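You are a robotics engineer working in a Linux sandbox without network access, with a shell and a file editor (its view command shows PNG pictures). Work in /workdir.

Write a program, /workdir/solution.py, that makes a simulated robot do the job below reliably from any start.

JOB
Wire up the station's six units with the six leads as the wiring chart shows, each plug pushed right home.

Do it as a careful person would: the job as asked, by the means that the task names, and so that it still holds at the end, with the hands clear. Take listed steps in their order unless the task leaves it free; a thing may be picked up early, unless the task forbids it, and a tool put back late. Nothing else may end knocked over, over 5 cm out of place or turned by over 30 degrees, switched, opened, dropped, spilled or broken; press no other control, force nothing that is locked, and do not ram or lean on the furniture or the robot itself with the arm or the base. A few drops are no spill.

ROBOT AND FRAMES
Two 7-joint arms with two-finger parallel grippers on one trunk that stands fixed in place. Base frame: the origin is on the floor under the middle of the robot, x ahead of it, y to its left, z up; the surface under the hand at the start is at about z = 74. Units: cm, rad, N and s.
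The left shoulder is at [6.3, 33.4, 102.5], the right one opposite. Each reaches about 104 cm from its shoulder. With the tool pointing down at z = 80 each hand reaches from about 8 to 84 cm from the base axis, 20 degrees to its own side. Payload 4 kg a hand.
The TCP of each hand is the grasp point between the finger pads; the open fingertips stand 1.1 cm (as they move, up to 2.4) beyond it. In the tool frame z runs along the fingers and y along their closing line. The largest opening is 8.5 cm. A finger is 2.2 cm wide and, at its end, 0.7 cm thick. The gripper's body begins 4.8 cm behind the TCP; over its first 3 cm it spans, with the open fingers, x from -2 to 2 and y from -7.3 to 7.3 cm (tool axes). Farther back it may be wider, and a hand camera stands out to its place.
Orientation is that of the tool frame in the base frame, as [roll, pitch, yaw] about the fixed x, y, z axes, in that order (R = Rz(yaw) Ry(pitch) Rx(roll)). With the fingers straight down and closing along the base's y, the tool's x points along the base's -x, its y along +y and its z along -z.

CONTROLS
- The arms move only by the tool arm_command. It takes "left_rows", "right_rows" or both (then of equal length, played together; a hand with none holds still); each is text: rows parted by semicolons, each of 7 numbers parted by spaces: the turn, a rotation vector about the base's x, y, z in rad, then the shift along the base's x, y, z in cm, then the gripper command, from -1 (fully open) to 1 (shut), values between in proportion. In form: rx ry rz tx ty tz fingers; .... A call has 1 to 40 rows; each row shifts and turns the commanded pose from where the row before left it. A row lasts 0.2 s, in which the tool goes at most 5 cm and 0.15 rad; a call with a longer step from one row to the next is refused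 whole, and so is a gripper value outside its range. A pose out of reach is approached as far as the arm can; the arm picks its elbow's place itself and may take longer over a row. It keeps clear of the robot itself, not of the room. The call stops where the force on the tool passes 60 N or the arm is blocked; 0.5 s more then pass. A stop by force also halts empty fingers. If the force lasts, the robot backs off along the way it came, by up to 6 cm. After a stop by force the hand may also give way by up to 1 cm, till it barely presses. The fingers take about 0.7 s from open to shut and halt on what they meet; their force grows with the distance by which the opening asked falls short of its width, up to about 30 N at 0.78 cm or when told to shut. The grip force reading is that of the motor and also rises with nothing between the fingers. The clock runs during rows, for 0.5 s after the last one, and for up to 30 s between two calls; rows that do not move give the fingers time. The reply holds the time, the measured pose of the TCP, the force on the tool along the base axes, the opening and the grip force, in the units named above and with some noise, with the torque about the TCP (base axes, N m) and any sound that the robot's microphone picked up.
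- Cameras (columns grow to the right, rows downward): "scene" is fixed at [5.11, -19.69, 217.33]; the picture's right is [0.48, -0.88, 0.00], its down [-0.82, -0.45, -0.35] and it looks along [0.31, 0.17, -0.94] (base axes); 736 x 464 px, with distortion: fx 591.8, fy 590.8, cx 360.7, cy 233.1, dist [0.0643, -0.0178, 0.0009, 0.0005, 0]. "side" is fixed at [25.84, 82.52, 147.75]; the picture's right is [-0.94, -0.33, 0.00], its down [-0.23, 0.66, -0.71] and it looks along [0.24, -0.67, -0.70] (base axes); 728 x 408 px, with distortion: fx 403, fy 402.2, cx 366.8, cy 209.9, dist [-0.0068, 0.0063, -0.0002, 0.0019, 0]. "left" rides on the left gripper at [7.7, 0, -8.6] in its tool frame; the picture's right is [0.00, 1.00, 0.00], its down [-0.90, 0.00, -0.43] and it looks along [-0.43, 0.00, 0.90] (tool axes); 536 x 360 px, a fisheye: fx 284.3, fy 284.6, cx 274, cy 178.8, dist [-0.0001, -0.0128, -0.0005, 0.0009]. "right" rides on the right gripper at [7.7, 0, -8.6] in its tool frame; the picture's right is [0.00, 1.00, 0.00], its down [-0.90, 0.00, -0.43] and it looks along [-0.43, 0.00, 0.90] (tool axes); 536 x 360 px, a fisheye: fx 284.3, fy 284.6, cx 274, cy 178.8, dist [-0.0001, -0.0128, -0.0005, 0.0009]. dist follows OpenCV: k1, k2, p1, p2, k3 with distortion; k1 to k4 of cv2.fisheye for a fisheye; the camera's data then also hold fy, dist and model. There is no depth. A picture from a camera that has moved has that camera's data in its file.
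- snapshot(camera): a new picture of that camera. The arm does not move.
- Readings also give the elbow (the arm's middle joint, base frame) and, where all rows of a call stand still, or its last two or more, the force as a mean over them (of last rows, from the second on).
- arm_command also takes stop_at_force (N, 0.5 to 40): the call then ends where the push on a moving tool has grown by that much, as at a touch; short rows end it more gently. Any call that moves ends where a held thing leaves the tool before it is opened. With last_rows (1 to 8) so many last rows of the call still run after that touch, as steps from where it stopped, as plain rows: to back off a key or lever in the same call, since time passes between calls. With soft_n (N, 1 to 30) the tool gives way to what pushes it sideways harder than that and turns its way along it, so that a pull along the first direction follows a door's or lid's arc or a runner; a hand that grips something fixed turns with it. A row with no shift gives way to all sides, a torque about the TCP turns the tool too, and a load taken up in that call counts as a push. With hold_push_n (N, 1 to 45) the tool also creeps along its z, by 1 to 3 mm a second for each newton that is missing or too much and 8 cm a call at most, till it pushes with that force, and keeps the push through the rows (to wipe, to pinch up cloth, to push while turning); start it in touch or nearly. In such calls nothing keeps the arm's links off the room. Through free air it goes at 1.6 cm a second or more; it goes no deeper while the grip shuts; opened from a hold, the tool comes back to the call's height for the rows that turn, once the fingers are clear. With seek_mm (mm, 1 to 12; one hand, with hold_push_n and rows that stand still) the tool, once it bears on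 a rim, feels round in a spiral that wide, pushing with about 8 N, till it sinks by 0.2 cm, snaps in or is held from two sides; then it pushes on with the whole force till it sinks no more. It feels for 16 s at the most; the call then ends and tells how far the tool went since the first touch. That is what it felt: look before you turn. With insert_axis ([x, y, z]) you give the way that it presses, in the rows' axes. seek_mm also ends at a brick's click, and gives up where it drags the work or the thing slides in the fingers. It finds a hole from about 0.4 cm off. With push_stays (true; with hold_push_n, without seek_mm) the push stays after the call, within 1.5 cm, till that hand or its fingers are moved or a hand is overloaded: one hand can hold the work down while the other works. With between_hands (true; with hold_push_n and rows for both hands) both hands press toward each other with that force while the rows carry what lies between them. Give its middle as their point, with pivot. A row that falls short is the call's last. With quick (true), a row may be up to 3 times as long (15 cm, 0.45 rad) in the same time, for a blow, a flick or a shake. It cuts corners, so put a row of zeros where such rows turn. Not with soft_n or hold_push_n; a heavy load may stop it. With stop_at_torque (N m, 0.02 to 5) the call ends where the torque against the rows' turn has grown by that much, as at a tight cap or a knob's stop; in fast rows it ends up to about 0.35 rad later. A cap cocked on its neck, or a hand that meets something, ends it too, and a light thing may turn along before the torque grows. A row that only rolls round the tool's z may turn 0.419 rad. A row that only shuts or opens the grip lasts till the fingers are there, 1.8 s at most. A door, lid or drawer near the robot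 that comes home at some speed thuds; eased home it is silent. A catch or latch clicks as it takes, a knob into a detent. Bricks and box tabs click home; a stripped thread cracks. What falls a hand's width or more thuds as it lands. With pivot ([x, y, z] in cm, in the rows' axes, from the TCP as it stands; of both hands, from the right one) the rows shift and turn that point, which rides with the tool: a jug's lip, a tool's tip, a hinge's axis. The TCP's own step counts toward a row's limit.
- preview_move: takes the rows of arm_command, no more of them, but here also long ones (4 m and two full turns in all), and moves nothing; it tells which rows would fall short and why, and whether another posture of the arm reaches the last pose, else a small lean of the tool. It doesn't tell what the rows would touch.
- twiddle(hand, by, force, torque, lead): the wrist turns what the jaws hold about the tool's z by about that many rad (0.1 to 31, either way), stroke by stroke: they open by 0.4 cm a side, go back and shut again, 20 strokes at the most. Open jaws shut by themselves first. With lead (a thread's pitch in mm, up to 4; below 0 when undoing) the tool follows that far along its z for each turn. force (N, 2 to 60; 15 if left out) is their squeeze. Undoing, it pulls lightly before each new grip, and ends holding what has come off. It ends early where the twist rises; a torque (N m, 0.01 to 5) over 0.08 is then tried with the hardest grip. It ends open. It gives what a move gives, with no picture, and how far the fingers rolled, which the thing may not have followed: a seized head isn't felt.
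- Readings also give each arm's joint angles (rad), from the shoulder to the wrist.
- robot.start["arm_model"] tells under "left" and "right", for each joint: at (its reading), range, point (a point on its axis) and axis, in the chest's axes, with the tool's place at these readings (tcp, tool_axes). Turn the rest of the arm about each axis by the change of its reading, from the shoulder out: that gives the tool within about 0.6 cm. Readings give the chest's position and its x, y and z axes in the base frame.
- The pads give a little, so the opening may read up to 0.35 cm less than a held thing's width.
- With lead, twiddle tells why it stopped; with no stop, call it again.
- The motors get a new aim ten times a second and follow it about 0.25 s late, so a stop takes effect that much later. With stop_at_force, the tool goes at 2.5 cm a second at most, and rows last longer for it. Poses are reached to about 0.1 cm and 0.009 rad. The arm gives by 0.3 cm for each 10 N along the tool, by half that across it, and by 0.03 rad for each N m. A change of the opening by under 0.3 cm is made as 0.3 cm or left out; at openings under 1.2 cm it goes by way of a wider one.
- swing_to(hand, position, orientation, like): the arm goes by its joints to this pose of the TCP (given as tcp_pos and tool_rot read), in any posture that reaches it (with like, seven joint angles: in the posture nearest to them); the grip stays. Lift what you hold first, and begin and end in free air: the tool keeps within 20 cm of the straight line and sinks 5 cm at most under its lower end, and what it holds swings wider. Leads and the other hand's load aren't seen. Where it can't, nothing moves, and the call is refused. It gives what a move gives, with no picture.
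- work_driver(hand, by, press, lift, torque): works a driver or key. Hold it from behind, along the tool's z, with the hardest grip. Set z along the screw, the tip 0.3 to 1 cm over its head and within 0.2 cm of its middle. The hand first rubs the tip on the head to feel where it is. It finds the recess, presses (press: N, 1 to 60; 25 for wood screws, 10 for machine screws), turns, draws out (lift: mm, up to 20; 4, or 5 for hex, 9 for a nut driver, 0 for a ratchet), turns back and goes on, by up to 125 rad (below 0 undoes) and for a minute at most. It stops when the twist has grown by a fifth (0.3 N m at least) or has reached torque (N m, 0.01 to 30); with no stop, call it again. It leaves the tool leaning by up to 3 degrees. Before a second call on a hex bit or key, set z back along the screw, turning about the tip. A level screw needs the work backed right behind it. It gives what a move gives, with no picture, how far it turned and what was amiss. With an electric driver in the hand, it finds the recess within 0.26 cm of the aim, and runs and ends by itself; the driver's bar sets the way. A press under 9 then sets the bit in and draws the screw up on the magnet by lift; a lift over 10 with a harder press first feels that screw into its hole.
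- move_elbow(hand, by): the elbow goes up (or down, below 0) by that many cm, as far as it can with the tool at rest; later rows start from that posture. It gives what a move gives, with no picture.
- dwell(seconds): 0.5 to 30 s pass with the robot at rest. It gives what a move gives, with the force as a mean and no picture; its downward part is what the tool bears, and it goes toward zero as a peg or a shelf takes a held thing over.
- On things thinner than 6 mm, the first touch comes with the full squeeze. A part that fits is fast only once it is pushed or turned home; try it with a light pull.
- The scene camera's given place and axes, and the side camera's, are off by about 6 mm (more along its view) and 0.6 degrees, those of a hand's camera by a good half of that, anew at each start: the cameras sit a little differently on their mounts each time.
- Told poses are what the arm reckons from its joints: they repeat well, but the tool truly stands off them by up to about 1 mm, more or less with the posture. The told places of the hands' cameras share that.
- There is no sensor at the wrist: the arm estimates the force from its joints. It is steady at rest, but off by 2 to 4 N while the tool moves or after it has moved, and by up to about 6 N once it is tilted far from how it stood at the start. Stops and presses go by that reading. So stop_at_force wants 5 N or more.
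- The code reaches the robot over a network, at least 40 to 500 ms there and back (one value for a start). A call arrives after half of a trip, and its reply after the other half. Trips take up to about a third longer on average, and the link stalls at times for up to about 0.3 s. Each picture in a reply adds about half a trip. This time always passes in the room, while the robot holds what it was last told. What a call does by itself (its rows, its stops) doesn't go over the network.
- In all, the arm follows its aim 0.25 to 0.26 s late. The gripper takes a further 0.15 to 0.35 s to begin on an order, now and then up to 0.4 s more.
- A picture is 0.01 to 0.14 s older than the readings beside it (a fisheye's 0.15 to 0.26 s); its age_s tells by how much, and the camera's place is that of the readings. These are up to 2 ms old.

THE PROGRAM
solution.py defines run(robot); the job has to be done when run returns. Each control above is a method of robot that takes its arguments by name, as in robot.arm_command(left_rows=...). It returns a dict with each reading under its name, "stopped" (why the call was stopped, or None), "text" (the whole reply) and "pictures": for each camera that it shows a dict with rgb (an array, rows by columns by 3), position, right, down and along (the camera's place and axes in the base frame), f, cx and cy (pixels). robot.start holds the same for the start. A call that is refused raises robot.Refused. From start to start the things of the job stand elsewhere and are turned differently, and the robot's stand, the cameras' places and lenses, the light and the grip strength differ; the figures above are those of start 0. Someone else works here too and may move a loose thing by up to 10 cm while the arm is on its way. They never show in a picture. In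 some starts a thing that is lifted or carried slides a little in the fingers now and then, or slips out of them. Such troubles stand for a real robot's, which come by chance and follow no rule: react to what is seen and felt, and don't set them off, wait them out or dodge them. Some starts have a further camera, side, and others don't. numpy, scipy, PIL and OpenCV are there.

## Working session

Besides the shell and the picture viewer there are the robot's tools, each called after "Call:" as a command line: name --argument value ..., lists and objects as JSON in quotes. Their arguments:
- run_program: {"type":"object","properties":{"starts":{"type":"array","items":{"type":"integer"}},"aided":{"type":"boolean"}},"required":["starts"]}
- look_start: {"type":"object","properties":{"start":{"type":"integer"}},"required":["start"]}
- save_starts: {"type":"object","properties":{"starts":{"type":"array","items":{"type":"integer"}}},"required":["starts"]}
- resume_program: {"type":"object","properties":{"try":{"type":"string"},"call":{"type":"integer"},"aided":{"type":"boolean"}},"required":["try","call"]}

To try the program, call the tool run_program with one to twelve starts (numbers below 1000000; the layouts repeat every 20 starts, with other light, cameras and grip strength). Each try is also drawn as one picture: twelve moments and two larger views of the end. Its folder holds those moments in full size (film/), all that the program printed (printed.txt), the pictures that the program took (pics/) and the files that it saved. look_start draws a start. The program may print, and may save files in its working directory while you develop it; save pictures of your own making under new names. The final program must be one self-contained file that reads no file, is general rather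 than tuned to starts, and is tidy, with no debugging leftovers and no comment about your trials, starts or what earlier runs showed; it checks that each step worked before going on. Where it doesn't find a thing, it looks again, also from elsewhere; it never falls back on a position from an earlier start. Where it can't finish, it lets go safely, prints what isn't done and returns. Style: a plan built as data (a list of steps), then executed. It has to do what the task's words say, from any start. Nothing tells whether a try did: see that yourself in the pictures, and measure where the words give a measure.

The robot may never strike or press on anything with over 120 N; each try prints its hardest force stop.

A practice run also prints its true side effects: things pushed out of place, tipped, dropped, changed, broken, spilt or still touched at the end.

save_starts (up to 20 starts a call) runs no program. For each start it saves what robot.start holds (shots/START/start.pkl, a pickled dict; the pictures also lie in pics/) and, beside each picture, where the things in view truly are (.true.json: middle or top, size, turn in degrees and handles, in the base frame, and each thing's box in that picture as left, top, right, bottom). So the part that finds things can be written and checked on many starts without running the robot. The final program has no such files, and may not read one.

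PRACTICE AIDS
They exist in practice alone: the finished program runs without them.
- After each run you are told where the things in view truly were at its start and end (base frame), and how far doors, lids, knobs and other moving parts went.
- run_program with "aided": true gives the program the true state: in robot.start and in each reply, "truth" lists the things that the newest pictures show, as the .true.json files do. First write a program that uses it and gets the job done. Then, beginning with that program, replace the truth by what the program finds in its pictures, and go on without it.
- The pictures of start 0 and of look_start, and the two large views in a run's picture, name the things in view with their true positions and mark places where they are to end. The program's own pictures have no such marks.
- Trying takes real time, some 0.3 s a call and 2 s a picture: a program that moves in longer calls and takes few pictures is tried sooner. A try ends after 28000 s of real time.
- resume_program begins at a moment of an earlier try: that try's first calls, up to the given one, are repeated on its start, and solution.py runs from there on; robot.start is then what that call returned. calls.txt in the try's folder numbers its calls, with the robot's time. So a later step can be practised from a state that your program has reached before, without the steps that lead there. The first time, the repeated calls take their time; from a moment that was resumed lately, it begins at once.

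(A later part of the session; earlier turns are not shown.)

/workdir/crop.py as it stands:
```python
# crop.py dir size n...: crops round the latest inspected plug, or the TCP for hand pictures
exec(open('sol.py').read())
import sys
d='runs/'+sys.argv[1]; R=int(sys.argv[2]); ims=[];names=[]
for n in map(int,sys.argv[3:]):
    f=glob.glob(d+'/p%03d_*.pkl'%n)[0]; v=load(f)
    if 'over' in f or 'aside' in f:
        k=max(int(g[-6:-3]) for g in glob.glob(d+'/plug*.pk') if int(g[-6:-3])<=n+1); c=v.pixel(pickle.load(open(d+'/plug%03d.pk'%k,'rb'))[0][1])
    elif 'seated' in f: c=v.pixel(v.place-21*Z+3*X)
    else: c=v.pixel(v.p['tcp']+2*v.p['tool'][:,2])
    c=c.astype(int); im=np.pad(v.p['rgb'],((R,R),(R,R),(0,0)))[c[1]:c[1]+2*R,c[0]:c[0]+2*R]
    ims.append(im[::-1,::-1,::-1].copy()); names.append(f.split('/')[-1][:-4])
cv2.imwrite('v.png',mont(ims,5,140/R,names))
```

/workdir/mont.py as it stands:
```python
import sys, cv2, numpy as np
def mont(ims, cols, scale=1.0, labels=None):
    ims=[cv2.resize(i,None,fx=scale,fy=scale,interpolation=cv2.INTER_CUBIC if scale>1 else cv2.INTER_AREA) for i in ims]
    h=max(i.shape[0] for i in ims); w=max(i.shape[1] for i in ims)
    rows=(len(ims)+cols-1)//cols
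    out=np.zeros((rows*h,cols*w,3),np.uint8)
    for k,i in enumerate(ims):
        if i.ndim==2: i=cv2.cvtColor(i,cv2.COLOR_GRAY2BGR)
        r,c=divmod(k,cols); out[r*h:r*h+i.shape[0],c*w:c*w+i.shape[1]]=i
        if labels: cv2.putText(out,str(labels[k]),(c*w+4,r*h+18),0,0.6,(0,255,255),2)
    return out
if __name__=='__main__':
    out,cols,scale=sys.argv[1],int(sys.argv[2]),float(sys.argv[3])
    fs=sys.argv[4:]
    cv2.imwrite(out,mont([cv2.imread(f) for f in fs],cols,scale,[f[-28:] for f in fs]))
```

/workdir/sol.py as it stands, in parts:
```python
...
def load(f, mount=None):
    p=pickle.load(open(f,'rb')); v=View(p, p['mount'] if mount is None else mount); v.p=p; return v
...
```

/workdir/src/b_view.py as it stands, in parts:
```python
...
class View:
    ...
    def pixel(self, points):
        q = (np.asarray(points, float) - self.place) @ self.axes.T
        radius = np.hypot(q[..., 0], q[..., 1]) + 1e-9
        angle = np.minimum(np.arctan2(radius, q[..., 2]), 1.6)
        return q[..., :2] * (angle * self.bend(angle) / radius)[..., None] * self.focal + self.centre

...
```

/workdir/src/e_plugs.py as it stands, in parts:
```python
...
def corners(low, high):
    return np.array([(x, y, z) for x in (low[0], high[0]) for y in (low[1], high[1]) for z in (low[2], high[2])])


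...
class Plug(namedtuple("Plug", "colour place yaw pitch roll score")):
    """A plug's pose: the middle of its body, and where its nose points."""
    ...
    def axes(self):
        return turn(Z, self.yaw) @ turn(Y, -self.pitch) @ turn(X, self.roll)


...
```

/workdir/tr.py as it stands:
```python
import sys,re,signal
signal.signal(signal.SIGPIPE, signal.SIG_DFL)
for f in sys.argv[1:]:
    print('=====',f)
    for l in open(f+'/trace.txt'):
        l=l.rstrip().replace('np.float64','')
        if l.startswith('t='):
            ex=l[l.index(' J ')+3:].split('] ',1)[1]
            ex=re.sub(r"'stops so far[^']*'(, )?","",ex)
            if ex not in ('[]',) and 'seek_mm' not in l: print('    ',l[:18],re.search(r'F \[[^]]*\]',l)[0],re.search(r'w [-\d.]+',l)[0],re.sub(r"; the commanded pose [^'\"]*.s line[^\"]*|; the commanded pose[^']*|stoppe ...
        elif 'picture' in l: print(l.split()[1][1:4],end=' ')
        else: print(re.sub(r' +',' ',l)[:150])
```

View /workdir/v.png

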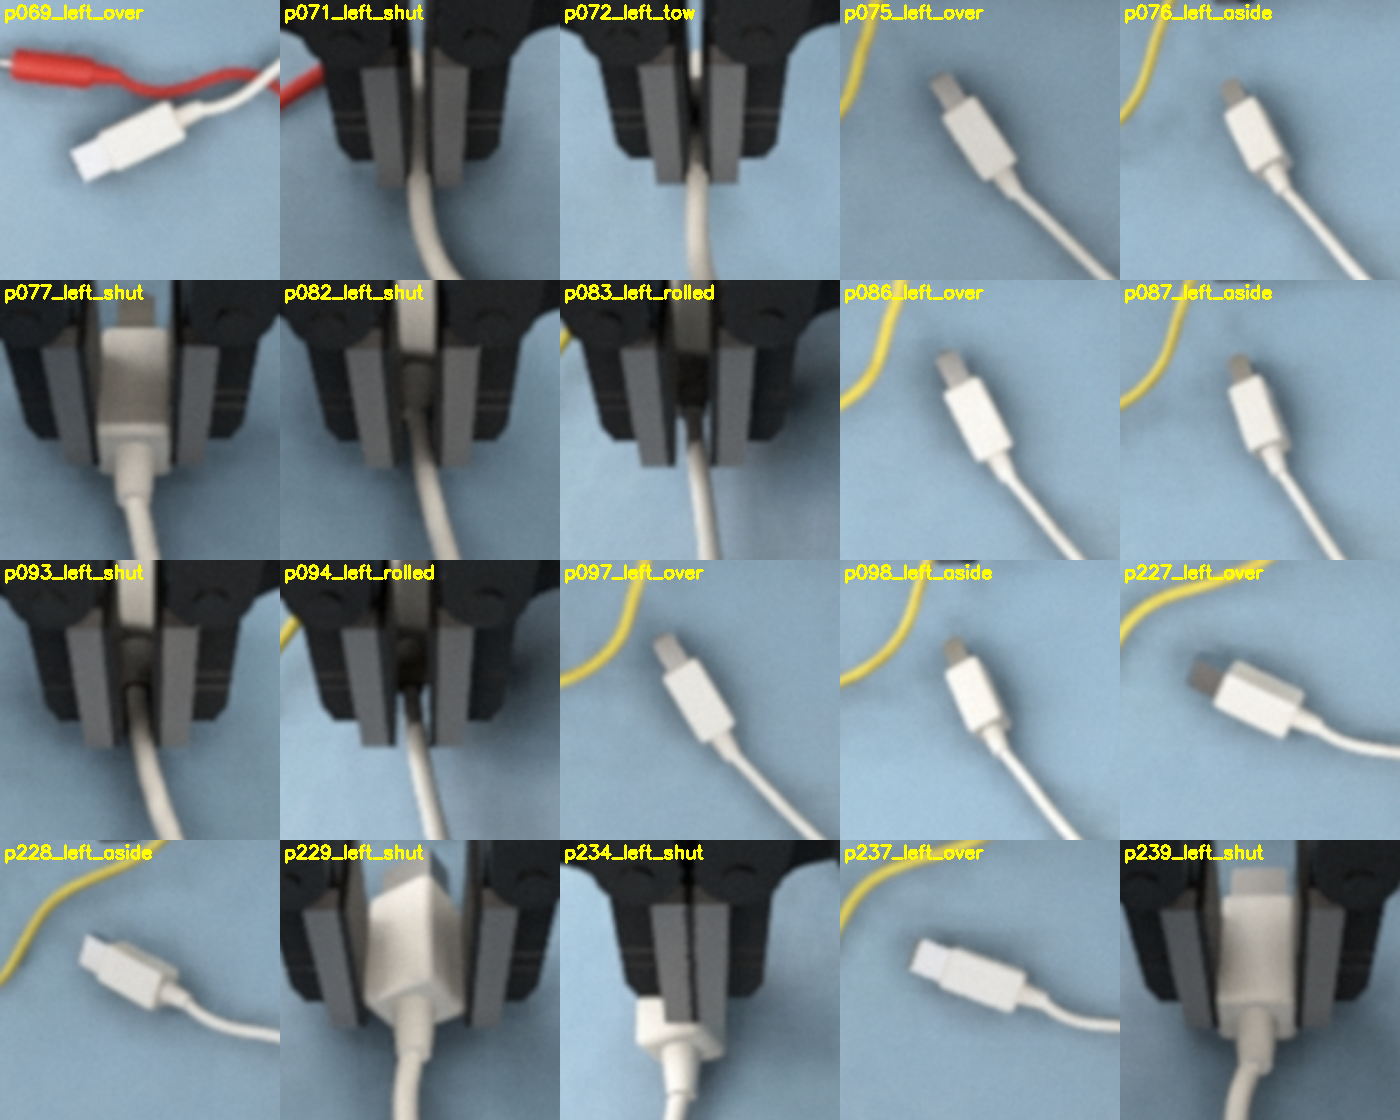

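```bash
cd /workdir && python3 tr.py runs/010_start25 | awk '/room for red/{f=1} f' | cut -c1-150 | head -60; echo; python3 tr.py runs/010_start28 | grep -B9 -A12 SETBACK | cut -c1-170
```

```text
104 105 #### room for red []
106 107 ## red [([-19.2, 15.2], -2.4, 0.89), ([-15.1, 44.1], 1.78, 0.86)]
108 109  fit 0.85 0.90
 cord right cost 0.79 open 1.7 [-16.7 17.6 2.4] yaw 0.78
 down [ 0.03 -0.02 0.05]
110  width 0.61
 spot [-22. 17.3 0.6] yaw -2.51 room 3.5
111 112 113 ## red [([-22.1, 17.5], -2.73, 0.87), ([-14.4, 42.1], 2.01, 0.86)]
114 115  fit 0.86 0.89
 cord right cost 1.08 open 1.7 [-18.8 18.9 2.4] yaw 0.43
 down [-0. 0. 0.07]
116  width 0.27
 spot [-20. 13.5 0.6] yaw -2.63 room 3.5
117 118 119 ## red [([-20.2, 13.5], -2.63, 0.89), ([-14.0, 40.6], 1.82, 0.86)]
120 121  fit 0.86 0.89
 cord right cost 1.66 open 1.7 [-15.5 16.2 2.4] yaw 0.42
 down [0.02 0.11 0.06]
122  width 0.23
 spot [-19. 9.5 0.6] yaw -2.56 room 3.5
123 124 125 ## red [([-13.0, 37.0], 1.86, 0.91), ([-19.3, 9.7], -2.59, 0.88)]
126 127  fit 0.90 0.90
 cord right cost 1.47 open 1.7 [-16.7 11.5 2.6] yaw 0.61
 down [0.03 0.01 0.09]
128  width 0.27
 spot [-17. 5.8 0.6] yaw -2.50 room 3.4
129 130 131 ## red [([-17.0, 5.8], -2.51, 0.87), ([-12.4, 34.1], 1.86, 0.84)]
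132 133  fit 0.81 0.89
 cord right cost 1.71 open 2.8 [-14.5 8.1 2.3] yaw 1.13
 down [0.05 0. 0.07]
134  width 0.23
 spot [-14. 2.9 0.6] yaw -2.38 room 3.5
135 136 137 ## red [([-12.4, 32.6], 1.8, 0.89), ([-12.8, 2.5], -1.93, 0.88)]
138 139  fit 0.78 0.89
 body right ('SUPPLY', '12 V') cost 0.00 lean 0.0 open 2.6
 down [-0.08 0.01 0. ]
140  width 1.15
141  seek True [ 0.09 -0.15 0.13]
142  seated ('SUPPLY', '12 V') 0.94 [ 0.17 -0.05 0. ]
143 144 ## red [([-12.0, 19.9], 1.65, 0.87)]
145 146  fit 0.86 0.89
 body right ('INTERFACE', 'DC') cost 1.40 lean 0.0 open 2.6
 down [ 0.01 -0.04 0.02]
147  width 1.15
148  seek True [ 0.71 -0.18 0.11]
149  seated ('INTERFACE', 'DC') 0.93 [ 0.19 -0.04 0. ]
150  seated ('CAMERA', 'NET') 0.94 [0.1 0.01 0. ]
151  seated ('SWITCH', '1') 0.95 [0.12 0.02 0. ]
152  seated ('SWITCH', '3') 0.93 [0.13 0.06 0. ]
153  seated ('INTERFACE', 'NET') 0.94 [ 0.13 -0.08 0. ]
154  seated ('SUPPLY', '12 V') 0.94 [ 0.15 -0.04 0. ]
155  seated ('INTERFACE', 'DC') 0.94 [ 0.22 -0.09 0. ]
156  seated ('INTERFACE', 'TOOL') 0.94 [ 0.07 -0.01 0. ]
157  seated ('DRIVER', 'DATA') 0.94 [0.12 0.03 0. ]
158  seated ('SUPPLY', '24 V') 0.95 [ 0.16 -0. 0. ]
159  seated ('DRIVER', 'DC') 0.93 [ 0.15 -0.01 0. ]
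160  seated ('DRIVER', 'STOP') 0.57 [ 0.1 -0.05 0. ]
161  seated ('STOP LAMP', 'IN') 0.65 [ 0.14 -0.02 0. ]

 down [-0.05 -0.03 -0.05]
041  width 1.48
042  seek False [ 0.98 -1.01 -0.47]
     t=245.3 left n=15  F [-2.3, 0.6, 2.7] w 1.52 ["row 8: the force "]
 push False [ 1.05 -1.02 -0.41]
043  seek False [ 0.98 0.04 -1.13]
     t=271.4 left n=15  F [-2.6, 0.8, 1.9] w 1.48 ["row 9: the force "]
 push False [ 1.03 0.05 -1.18]
044  spot [-15. 26.3 0.7] yaw 1.62 room 3.5
045  SETBACK Setback('the plug does not go in')
046 047 ## white [([-15.6, 24.6], 0.96, 0.87)]
048 049  fit 0.89 0.89
 body left ('SWITCH', '3') cost 0.00 lean 0.0 open 2.9
 down [0.03 0.01 0.1 ]
050  width 1.52
051  seek True [0.3 0.01 0.16]
052  seated ('SWITCH', '3') 0.94 [0.08 0.01 0. ]
053 054 #### room for green []
055 056 ## green [([-6.8, -26.8], -1.58, 0.82), ([-6.0, 4.9], 1.57, 0.78)]
057 058  fit 0.81 0.81
 body left ('INTERFACE', 'TOOL') cost 1.01 lean -0.1 open 3.1
 down [ 0. 0.09 -0.05]
--
067  seek True [0.17 0.04 0.07]
068  seated ('DRIVER', 'DATA') 0.95 [0.13 0.03 0. ]
069 070 #### room for orange []
071 072 ## orange [([-16.4, -38.9], -1.53, 0.88), ([-17.6, -7.1], 1.62, 0.89)]
073 074  fit 0.87 0.87
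 body right ('SUPPLY', '24 V') cost 0.00 lean 0.0 open 2.6
 down [ 0.01 0. -0.08]
075  width 1.2
     t=448.4 right n=1  F [-0.6, 0.4, -1.6] w 0.00 ['heard: thud', 'row 1: the held thing left the tool']
 SETBACK Setback('the lead caught or slipped')
076 077 ## orange [([-16.4, -38.0], -1.57, 0.87), ([-18.3, -6.2], 1.69, 0.88)]
078 079  fit 0.86 0.87
 body right ('SUPPLY', '24 V') cost 0.00 lean 0.0 open 2.6
 down [ 0.01 0.02 -0.04]
080  width 1.2
081  seek False [-0.14 0.03 0.1 ]
     t=507.3 right n=15 F [-1.7, -0.7, 2.3] w 1.16 ['heard: snap', "row 14: the force "]
 push True [ 1.14 0.03 -0.18]
082  seated ('SUPPLY', '24 V') 0.94 [ 0.23 -0. 0. ]
083 084 ## orange [([-16.6, -36.3], -1.69, 0.88)]
085 086  fit 0.85 0.86
 body right ('DRIVER', 'DC') cost 0.00 lean 0.0 open 2.6
```

```bash
cd /workdir && python3 crop.py 010_start22 110 35 36 41 42 47 48 53 54 && mv v.png v1.png && python3 crop.py 010_start28 70 41 42 43 44 45 75 && python3 -c "
import cv2,numpy as np
a=cv2.imread('v1.png');b=cv2.imread('v.png');cv2.imwrite('v.png',np.vstack([a,b]))"; ls runs/010_start28/p04*
```

```text
runs/010_start28/p040_left_aside.pkl
runs/010_start28/p041_left_shut.pkl
runs/010_start28/p042_left_held.pkl
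runs/010_start28/p043_left_nosnap.pkl
runs/010_start28/p044_left_nosnap.pkl
runs/010_start28/p045_left_tow.pkl
runs/010_start28/p046_left_survey.pkl
runs/010_start28/p047_right_survey.pkl
runs/010_start28/p048_left_over.pkl
runs/010_start28/p049_left_aside.pkl
```

View /workdir/v.png

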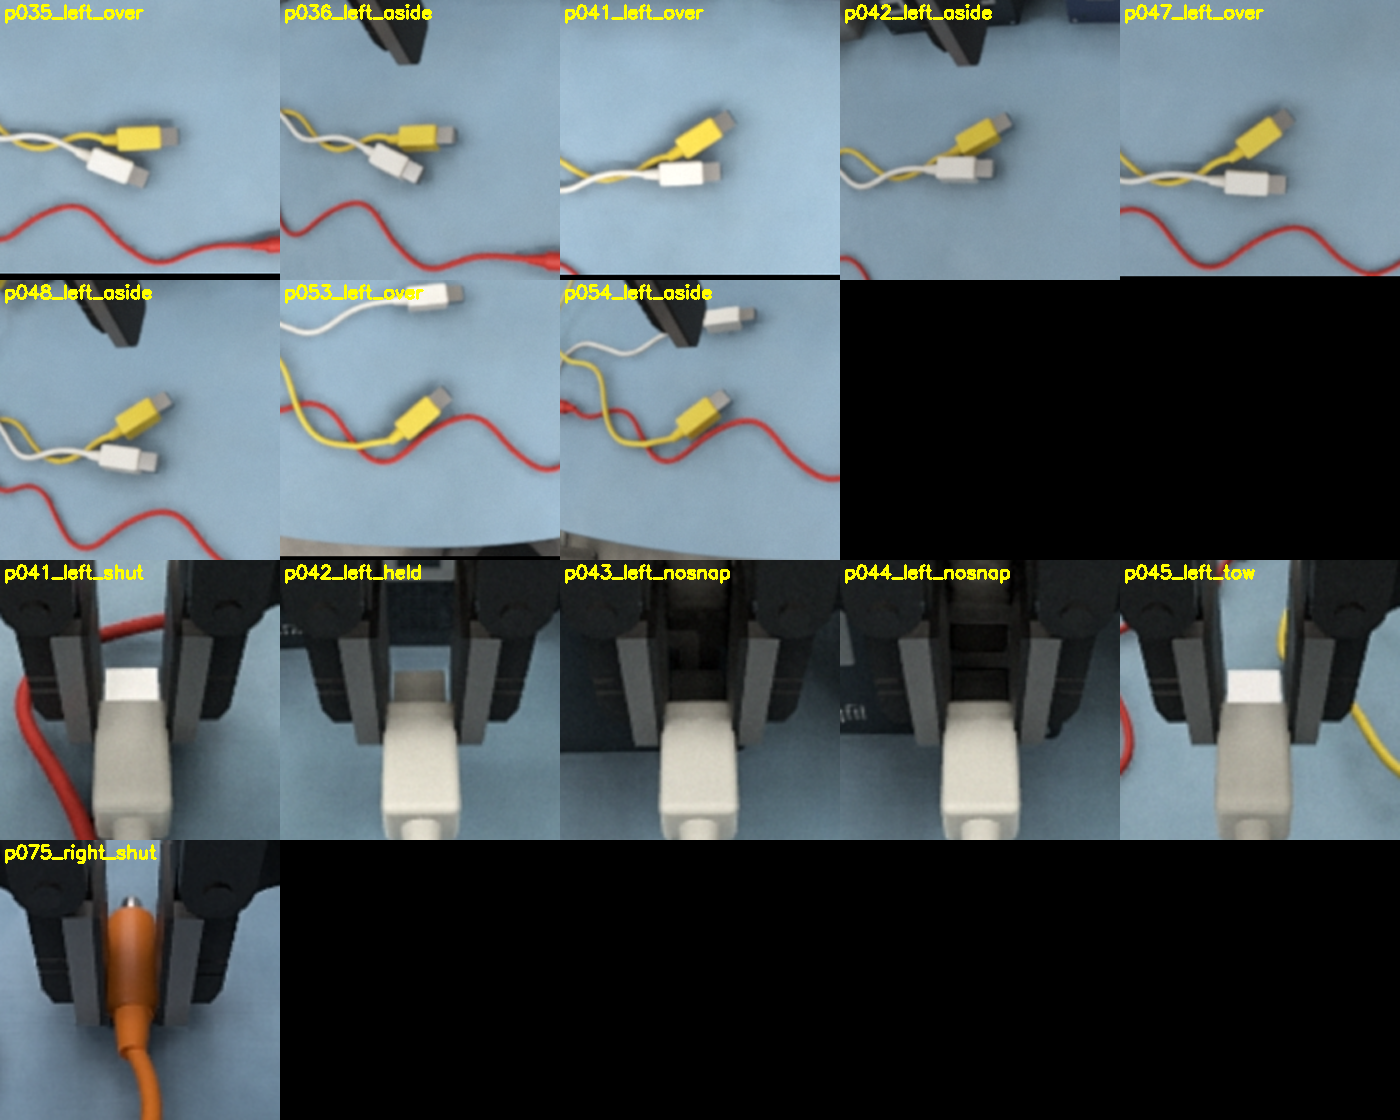

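```bash
cd /workdir && sed -n '/p037_/,/p046_/p' runs/010_start28/trace.txt | cut -c1-250; cat > q1.py <<'EOF'
exec(open('sol.py').read())
d='runs/010_start28'
pl=Plug(*pickle.load(open(d+'/plug040.pk','rb'))[0]); print(pl)
ims=[]
for n in (39,40,41):
    v=load(glob.glob(d+'/p%03d_*.pkl'%n)[0]); im=v.p['rgb'][...,::-1].copy()
    im=cv2.resize(im,None,fx=2,fy=2)
    k=pl.kind
    for c in corners(-np.array([k.length,k.width,k.height])/2,np.array([k.length,k.width,k.height])/2)@pl.axes.T+pl.place:
        cv2.circle(im,tuple((v.pixel(c)*2).astype(int)),2,(0,0,255),-1)
    ims.append(im[::-1,::-1])
cv2.imwrite('v.png',mont(ims,2,0.7))
EOF
python3 q1.py
```

```text
   picture p037_left_survey.pkl
   picture p038_right_survey.pkl
## white [([-20.4, 36.5], 1.68, 0.89)]
t=201.7 left n=8 d=[-0.0, 0.1, 0.0, -0.36, 12.51, -11.97] o=8.50  -> [46.47, 34.96, 89.0] [-3.141, -0.157, -3.141] F [1.9, 1.1, 0.1] T [-0.19, 0.33, -0.01] w 8.52 gf 0.1 J [-0.6, 0.7, -0.8, 1.7, -2.6, -1.2, -0.4] []
t=201.7 right n=8 d=[0.0, -0.05, -0.0, -6.76, -26.43, 2.99] o=8.50  -> [39.89, -52.1, 104.05] [3.128, -0.011, 3.138] F [-0.7, -0.2, 0.1] T [0.13, 0.07, -0.01] w 8.48 gf 0.1 J [-1.3, 0.5, -1.2, 1.6, -2.7, -1.4, 0.1] []
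   picture p039_left_over.pkl
t=203.5 left n=4 d=[0.0, -0.15, -0.0, -6.57, 8.97, -0.96] o=8.50  -> [39.92, 43.89, 88.1] [3.14, -0.005, 3.138] F [1.4, -0.9, 0.2] T [0.08, 0.33, 0.07] w 8.52 gf 0.1 J [-1.0, 0.5, -0.9, 2.0, -2.6, -0.9, -0.2] []
t=203.5 right n=4 d=[0.0, 0.0, -0.0, 0.0, 0.0, 0.0] o=8.50  -> [39.89, -52.04, 104.07] [3.129, -0.011, 3.14] F [-1.2, 0.2, 0.5] T [0.12, -0.25, 0.14] w 8.48 gf 0.1 J [-1.3, 0.5, -1.2, 1.6, -2.7, -1.4, 0.1] []
   picture p040_left_aside.pkl
  fit 0.87 0.88 
  body left ('SWITCH', '3') cost 0.42 lean 0.0 open 2.9
t=207.7 left n=14 d=[0.08, -0.07, 1.69, 1.52, -9.92, 0.89] o=2.90  -> [41.48, 33.95, 88.9] [-3.138, 0.1, -1.447] F [0.3, -0.1, -0.2] T [-0.1, 0.06, 0.02] w 2.92 gf 0.0 J [-0.3, 0.4, -0.4, 2.0, -2.8, -0.8, -2.1] []
t=209.3 left n=5 d=[-0.0, -0.0, -0.0, -0.0, 0.0, -7.0] o=2.90  -> [41.43, 33.96, 81.92] [3.141, 0.1, -1.451] F [1.4, 0.3, 0.2] T [-0.07, 0.08, 0.15] w 2.92 gf 0.0 J [-0.2, 0.5, -0.3, 2.1, -2.7, -0.6, -2.2] []
t=212.1 left n=10 d=[-0.0, -0.0, -0.0, -0.0, 0.0, -5.0] o=2.90 {'stop_at_force': 7} -> [41.53, 34.01, 77.7] [-3.14, 0.097, -1.45] F [0.4, -0.8, -0.3] T [0.02, 0.1, 0.01] w 2.96 gf 0.3 J [-0.1, 0.6, -0.3, 2.1, -2.6, -0.5, -2.3] ["stopped in row 10 (le
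t=213.2 left n=2 d=[0.0, 0.0, 0.0, -0.19, -0.02, -0.73] o=2.90 {'stop_at_force': 7} -> [41.29, 33.96, 76.92] [-3.141, 0.099, -1.449] F [0.4, -0.4, 0.8] T [0.08, 0.06, 0.16] w 2.92 gf 0.0 J [-0.1, 0.6, -0.3, 2.1, -2.6, -0.5, -2.3] []
  down [-0.05 -0.03 -0.05]
t=214.7 left n=1 d=[0.0, 0.0, 0.0, 0.0, 0.0, 0.0] o=0.00  -> [41.3, 33.96, 76.95] [-3.141, 0.099, -1.449] F [0.7, -0.6, 1.0] T [0.08, 0.07, 0.16] w 1.48 gf 42.8 J [-0.1, 0.6, -0.3, 2.1, -2.6, -0.5, -2.3] []
   picture p041_left_shut.pkl
  width 1.48
t=218.8 left n=8 d=[0.0, 0.0, -0.0, 0.0, 0.0, 8.0] o=0.00 {'stop_at_force': 7} -> [41.3, 33.96, 85.05] [-3.141, 0.099, -1.449] F [0.6, -0.3, -1.0] T [-0.09, 0.03, 0.07] w 1.48 gf 42.8 J [-0.2, 0.4, -0.4, 2.1, -2.7, -0.7, -2.1] []
t=219.7 left n=1 d=[0.0, 0.0, -0.0, 0.0, 0.0, 0.0] o=0.00 {'stop_at_force': 7} -> [41.27, 33.94, 85.0] [-3.141, 0.099, -1.449] F [0.5, -0.5, -0.8] T [-0.07, 0.01, 0.1] w 1.48 gf 42.7 J [-0.2, 0.5, -0.4, 2.1, -2.7, -0.7, -2.1] []
t=228.3 left n=20 d=[-0.0, -0.0, -1.69, 12.12, -15.58, -0.7] o=0.00 {'stop_at_force': 7} -> [53.51, 18.42, 84.17] [3.136, 0.1, -3.14] F [0.4, -0.6, 0.3] T [0.05, -0.01, 0.2] w 1.52 gf 43.3 J [-0.2, 0.8, -0.8, 1.7, -2.4, -0.9, -1.0] []
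t=230.8 left n=5 d=[0.0, -0.0, 0.0, 2.0, 0.0, -4.0] o=0.00 {'stop_at_force': 7} -> [55.49, 18.37, 80.11] [3.136, 0.1, -3.14] F [1.8, -0.2, -0.3] T [-0.06, 0.32, 0.09] w 1.52 gf 43.2 J [-0.1, 0.9, -0.8, 1.7, -2.3, -0.9, -1.0] []
   picture p042_left_held.pkl
t=232.5 left n=4 d=[0.0, -0.0, -0.0, 2.5, 0.0, -0.0] o=0.00  -> [57.99, 18.38, 80.19] [3.136, 0.102, -3.14] F [0.3, -0.2, 0.8] T [-0.03, 0.16, -0.01] w 1.52 gf 42.9 J [-0.1, 0.9, -0.8, 1.6, -2.3, -0.9, -0.9] []
t=243.0 left n=2 d=[0.0, 0.0, 0.0, 0.0, 0.0, 0.0] o=0.00 {'hold_push_n': 28, 'seek_mm': 5, 'insert_axis': [0.999999992453165, 0.0001228562978629615, 0.0], 'pivot': [3.230104078355268, 0.0003968386317723116, -2.2933657722662133]} -> [60.44, 17.4, 79.8
  seek False [ 0.98 -1.01 -0.47]
t=245.3 left n=15 d=[0.0, 0.0, 0.0, 3.5, 0.0, 0.0] o=0.00 {'stop_at_force': 28} -> [60.51, 17.39, 79.86] [-3.135, 0.061, 3.131] F [-2.3, 0.6, 2.7] T [-0.05, 0.14, 0.04] w 1.52 gf 42.8 J [-0.1, 1.0, -0.8, 1.4, -2.4, -1.0, -0.8] ["stopped in row 8 (lef
  push False [ 1.05 -1.02 -0.41]
   picture p043_left_nosnap.pkl
t=248.0 left n=9 d=[0.0, 0.0, 0.0, -2.0, -0.0, 0.0] o=0.00 {'stop_at_force': 7} -> [58.61, 17.45, 79.8] [-3.135, 0.063, 3.131] F [0.5, 0.5, -1.0] T [-0.02, 0.07, 0.09] w 1.52 gf 42.5 J [-0.1, 0.9, -0.8, 1.5, -2.3, -0.9, -0.9] []
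t=249.3 left n=3 d=[0.01, -0.04, 0.01, -0.55, 1.02, 0.41] o=0.00  -> [58.11, 18.45, 80.23] [-3.14, 0.1, 3.14] F [0.8, 0.1, 0.1] T [-0.01, -0.01, 0.08] w 1.48 gf 43.3 J [-0.1, 0.9, -0.8, 1.6, -2.3, -0.9, -0.9] []
t=250.4 left n=2 d=[0.0, -0.0, 0.0, -0.15, -0.04, 0.04] o=0.00  -> [58.0, 18.39, 80.19] [-3.14, 0.1, 3.14] F [0.7, -0.2, 0.2] T [0.04, 0.21, 0.07] w 1.48 gf 43.5 J [-0.1, 0.9, -0.8, 1.6, -2.3, -0.9, -0.9] []
t=269.1 left n=2 d=[0.0, 0.0, 0.0, 0.0, 0.0, 0.0] o=0.00 {'hold_push_n': 28, 'seek_mm': 9, 'insert_axis': [0.999999992453165, 0.0001228562978629615, 0.0], 'pivot': [3.230104078355268, 0.0003968386317723116, -2.2933657722662133]} -> [60.44, 18.45, 79.
  seek False [ 0.98  0.04 -1.13]
t=271.4 left n=15 d=[0.0, 0.0, 0.0, 3.5, 0.0, 0.0] o=0.00 {'stop_at_force': 28} -> [60.49, 18.46, 79.09] [-3.096, 0.068, -3.14] F [-2.6, 0.8, 1.9] T [-0.13, 0.16, -0.06] w 1.48 gf 42.5 J [-0.2, 1.0, -0.8, 1.5, -2.4, -0.9, -0.8] ["stopped in row 9 (le
  push False [ 1.03  0.05 -1.18]
   picture p044_left_nosnap.pkl
t=274.2 left n=9 d=[0.0, 0.0, 0.0, -2.0, -0.0, 0.0] o=0.00 {'stop_at_force': 7} -> [58.57, 18.46, 79.08] [-3.096, 0.068, -3.138] F [1.1, -0.1, -0.7] T [0.04, 0.25, 0.1] w 1.48 gf 42.8 J [-0.2, 0.9, -0.8, 1.5, -2.4, -0.9, -0.9] []
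t=277.2 left n=11 d=[0.05, -0.03, 0.0, -5.03, -0.05, 1.18] o=0.00 {'stop_at_force': 7} -> [53.53, 18.46, 80.23] [-3.141, 0.098, 3.14] F [0.7, -0.5, -1.0] T [-0.08, 0.09, 0.07] w 1.48 gf 43.0 J [-0.1, 0.8, -0.7, 1.7, -2.3, -0.8, -1.0] []
  spot [-15.   26.3   0.7] yaw 1.62 room 3.5
t=279.9 left n=5 d=[0.0, 0.0, 0.0, 0.0, 0.0, 4.7] o=0.00 {'stop_at_force': 7} -> [53.53, 18.4, 85.0] [3.14, 0.101, 3.14] F [1.4, -0.1, -1.7] T [-0.06, 0.15, 0.01] w 1.48 gf 42.5 J [-0.2, 0.8, -0.8, 1.7, -2.4, -0.9, -0.9] []
t=284.0 left n=13 d=[0.0, 0.0, 1.62, -6.83, 5.57, -0.0] o=0.00 {'stop_at_force': 7} -> [46.64, 24.05, 85.04] [-3.14, 0.096, -1.52] F [0.6, -0.1, -0.1] T [0.09, 0.16, -0.07] w 1.48 gf 42.6 J [0.0, 0.6, -0.4, 1.9, -2.7, -0.8, -2.2] []
   picture p045_left_tow.pkl
t=288.2 left n=16 d=[0.0, -0.0, 0.0, -0.0, -0.0, -7.8] o=0.00 {'stop_at_force': 7} -> [46.63, 24.03, 77.2] [3.142, 0.096, -1.522] F [-0.4, 0.8, -0.9] T [-0.09, 0.01, -0.06] w 1.48 gf 42.8 J [0.1, 0.7, -0.3, 1.9, -2.7, -0.6, -2.3] []
t=289.4 left n=1 d=[0.0, 0.0, 0.0, 0.0, 0.0, 0.0] o=2.90  -> [46.64, 24.04, 77.2] [3.142, 0.096, -1.522] F [-0.3, 0.7, -0.8] T [-0.07, 0.01, -0.05] w 2.89 gf 0.1 J [0.1, 0.7, -0.3, 1.9, -2.7, -0.6, -2.3] []
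t=290.7 left n=3 d=[0.0, 0.0, 0.0, 0.01, -0.3, 2.99] o=2.90  -> [46.67, 23.68, 80.21] [-3.14, 0.096, -1.522] F [1.0, 0.6, 0.6] T [-0.14, 0.23, -0.03] w 2.89 gf 0.0 J [0.1, 0.7, -0.3, 1.9, -2.7, -0.7, -2.3] []
t=292.0 left n=3 d=[0.0, 0.0, 0.0, 0.0, 0.0, 9.82] o=2.90  -> [46.62, 23.75, 90.02] [-3.14, 0.096, -1.52] F [0.1, 0.1, 0.1] T [-0.1, 0.05, 0.01] w 2.89 gf 0.0 J [-0.0, 0.5, -0.4, 1.8, -2.8, -1.0, -2.2] []
  SETBACK Setback('the plug does not go in') 
t=295.4 left n=14 d=[-0.12, 0.12, -1.61, 0.11, -1.26, 11.03] o=8.50  -> [46.75, 22.43, 100.99] [-3.14, -0.049, -3.14] F [1.5, -0.1, -0.8] T [-0.09, 0.17, 0.08] w 8.52 gf 0.0 J [-0.4, 0.5, -0.9, 1.5, -2.8, -1.3, -0.6] []
t=295.4 right n=14 d=[-0.0, 0.05, 0.0, 6.76, 26.43, -2.99] o=8.50  -> [46.66, -25.57, 101.06] [3.131, -0.059, 3.138] F [-1.7, 0.9, -0.9] T [0.0, -0.33, -0.06] w 8.48 gf 0.2 J [-0.5, 0.5, -1.1, 1.6, -2.7, -1.4, -0.6] []
   picture p046_left_survey.pkl
Plug(colour='white', place=array([41.253, 34.711, 74.674]), yaw=np.float64(1.6915668204664156), pitch=np.float64(0.0), roll=np.float64(0.0), score=np.float64(0.8678304200675954))
```

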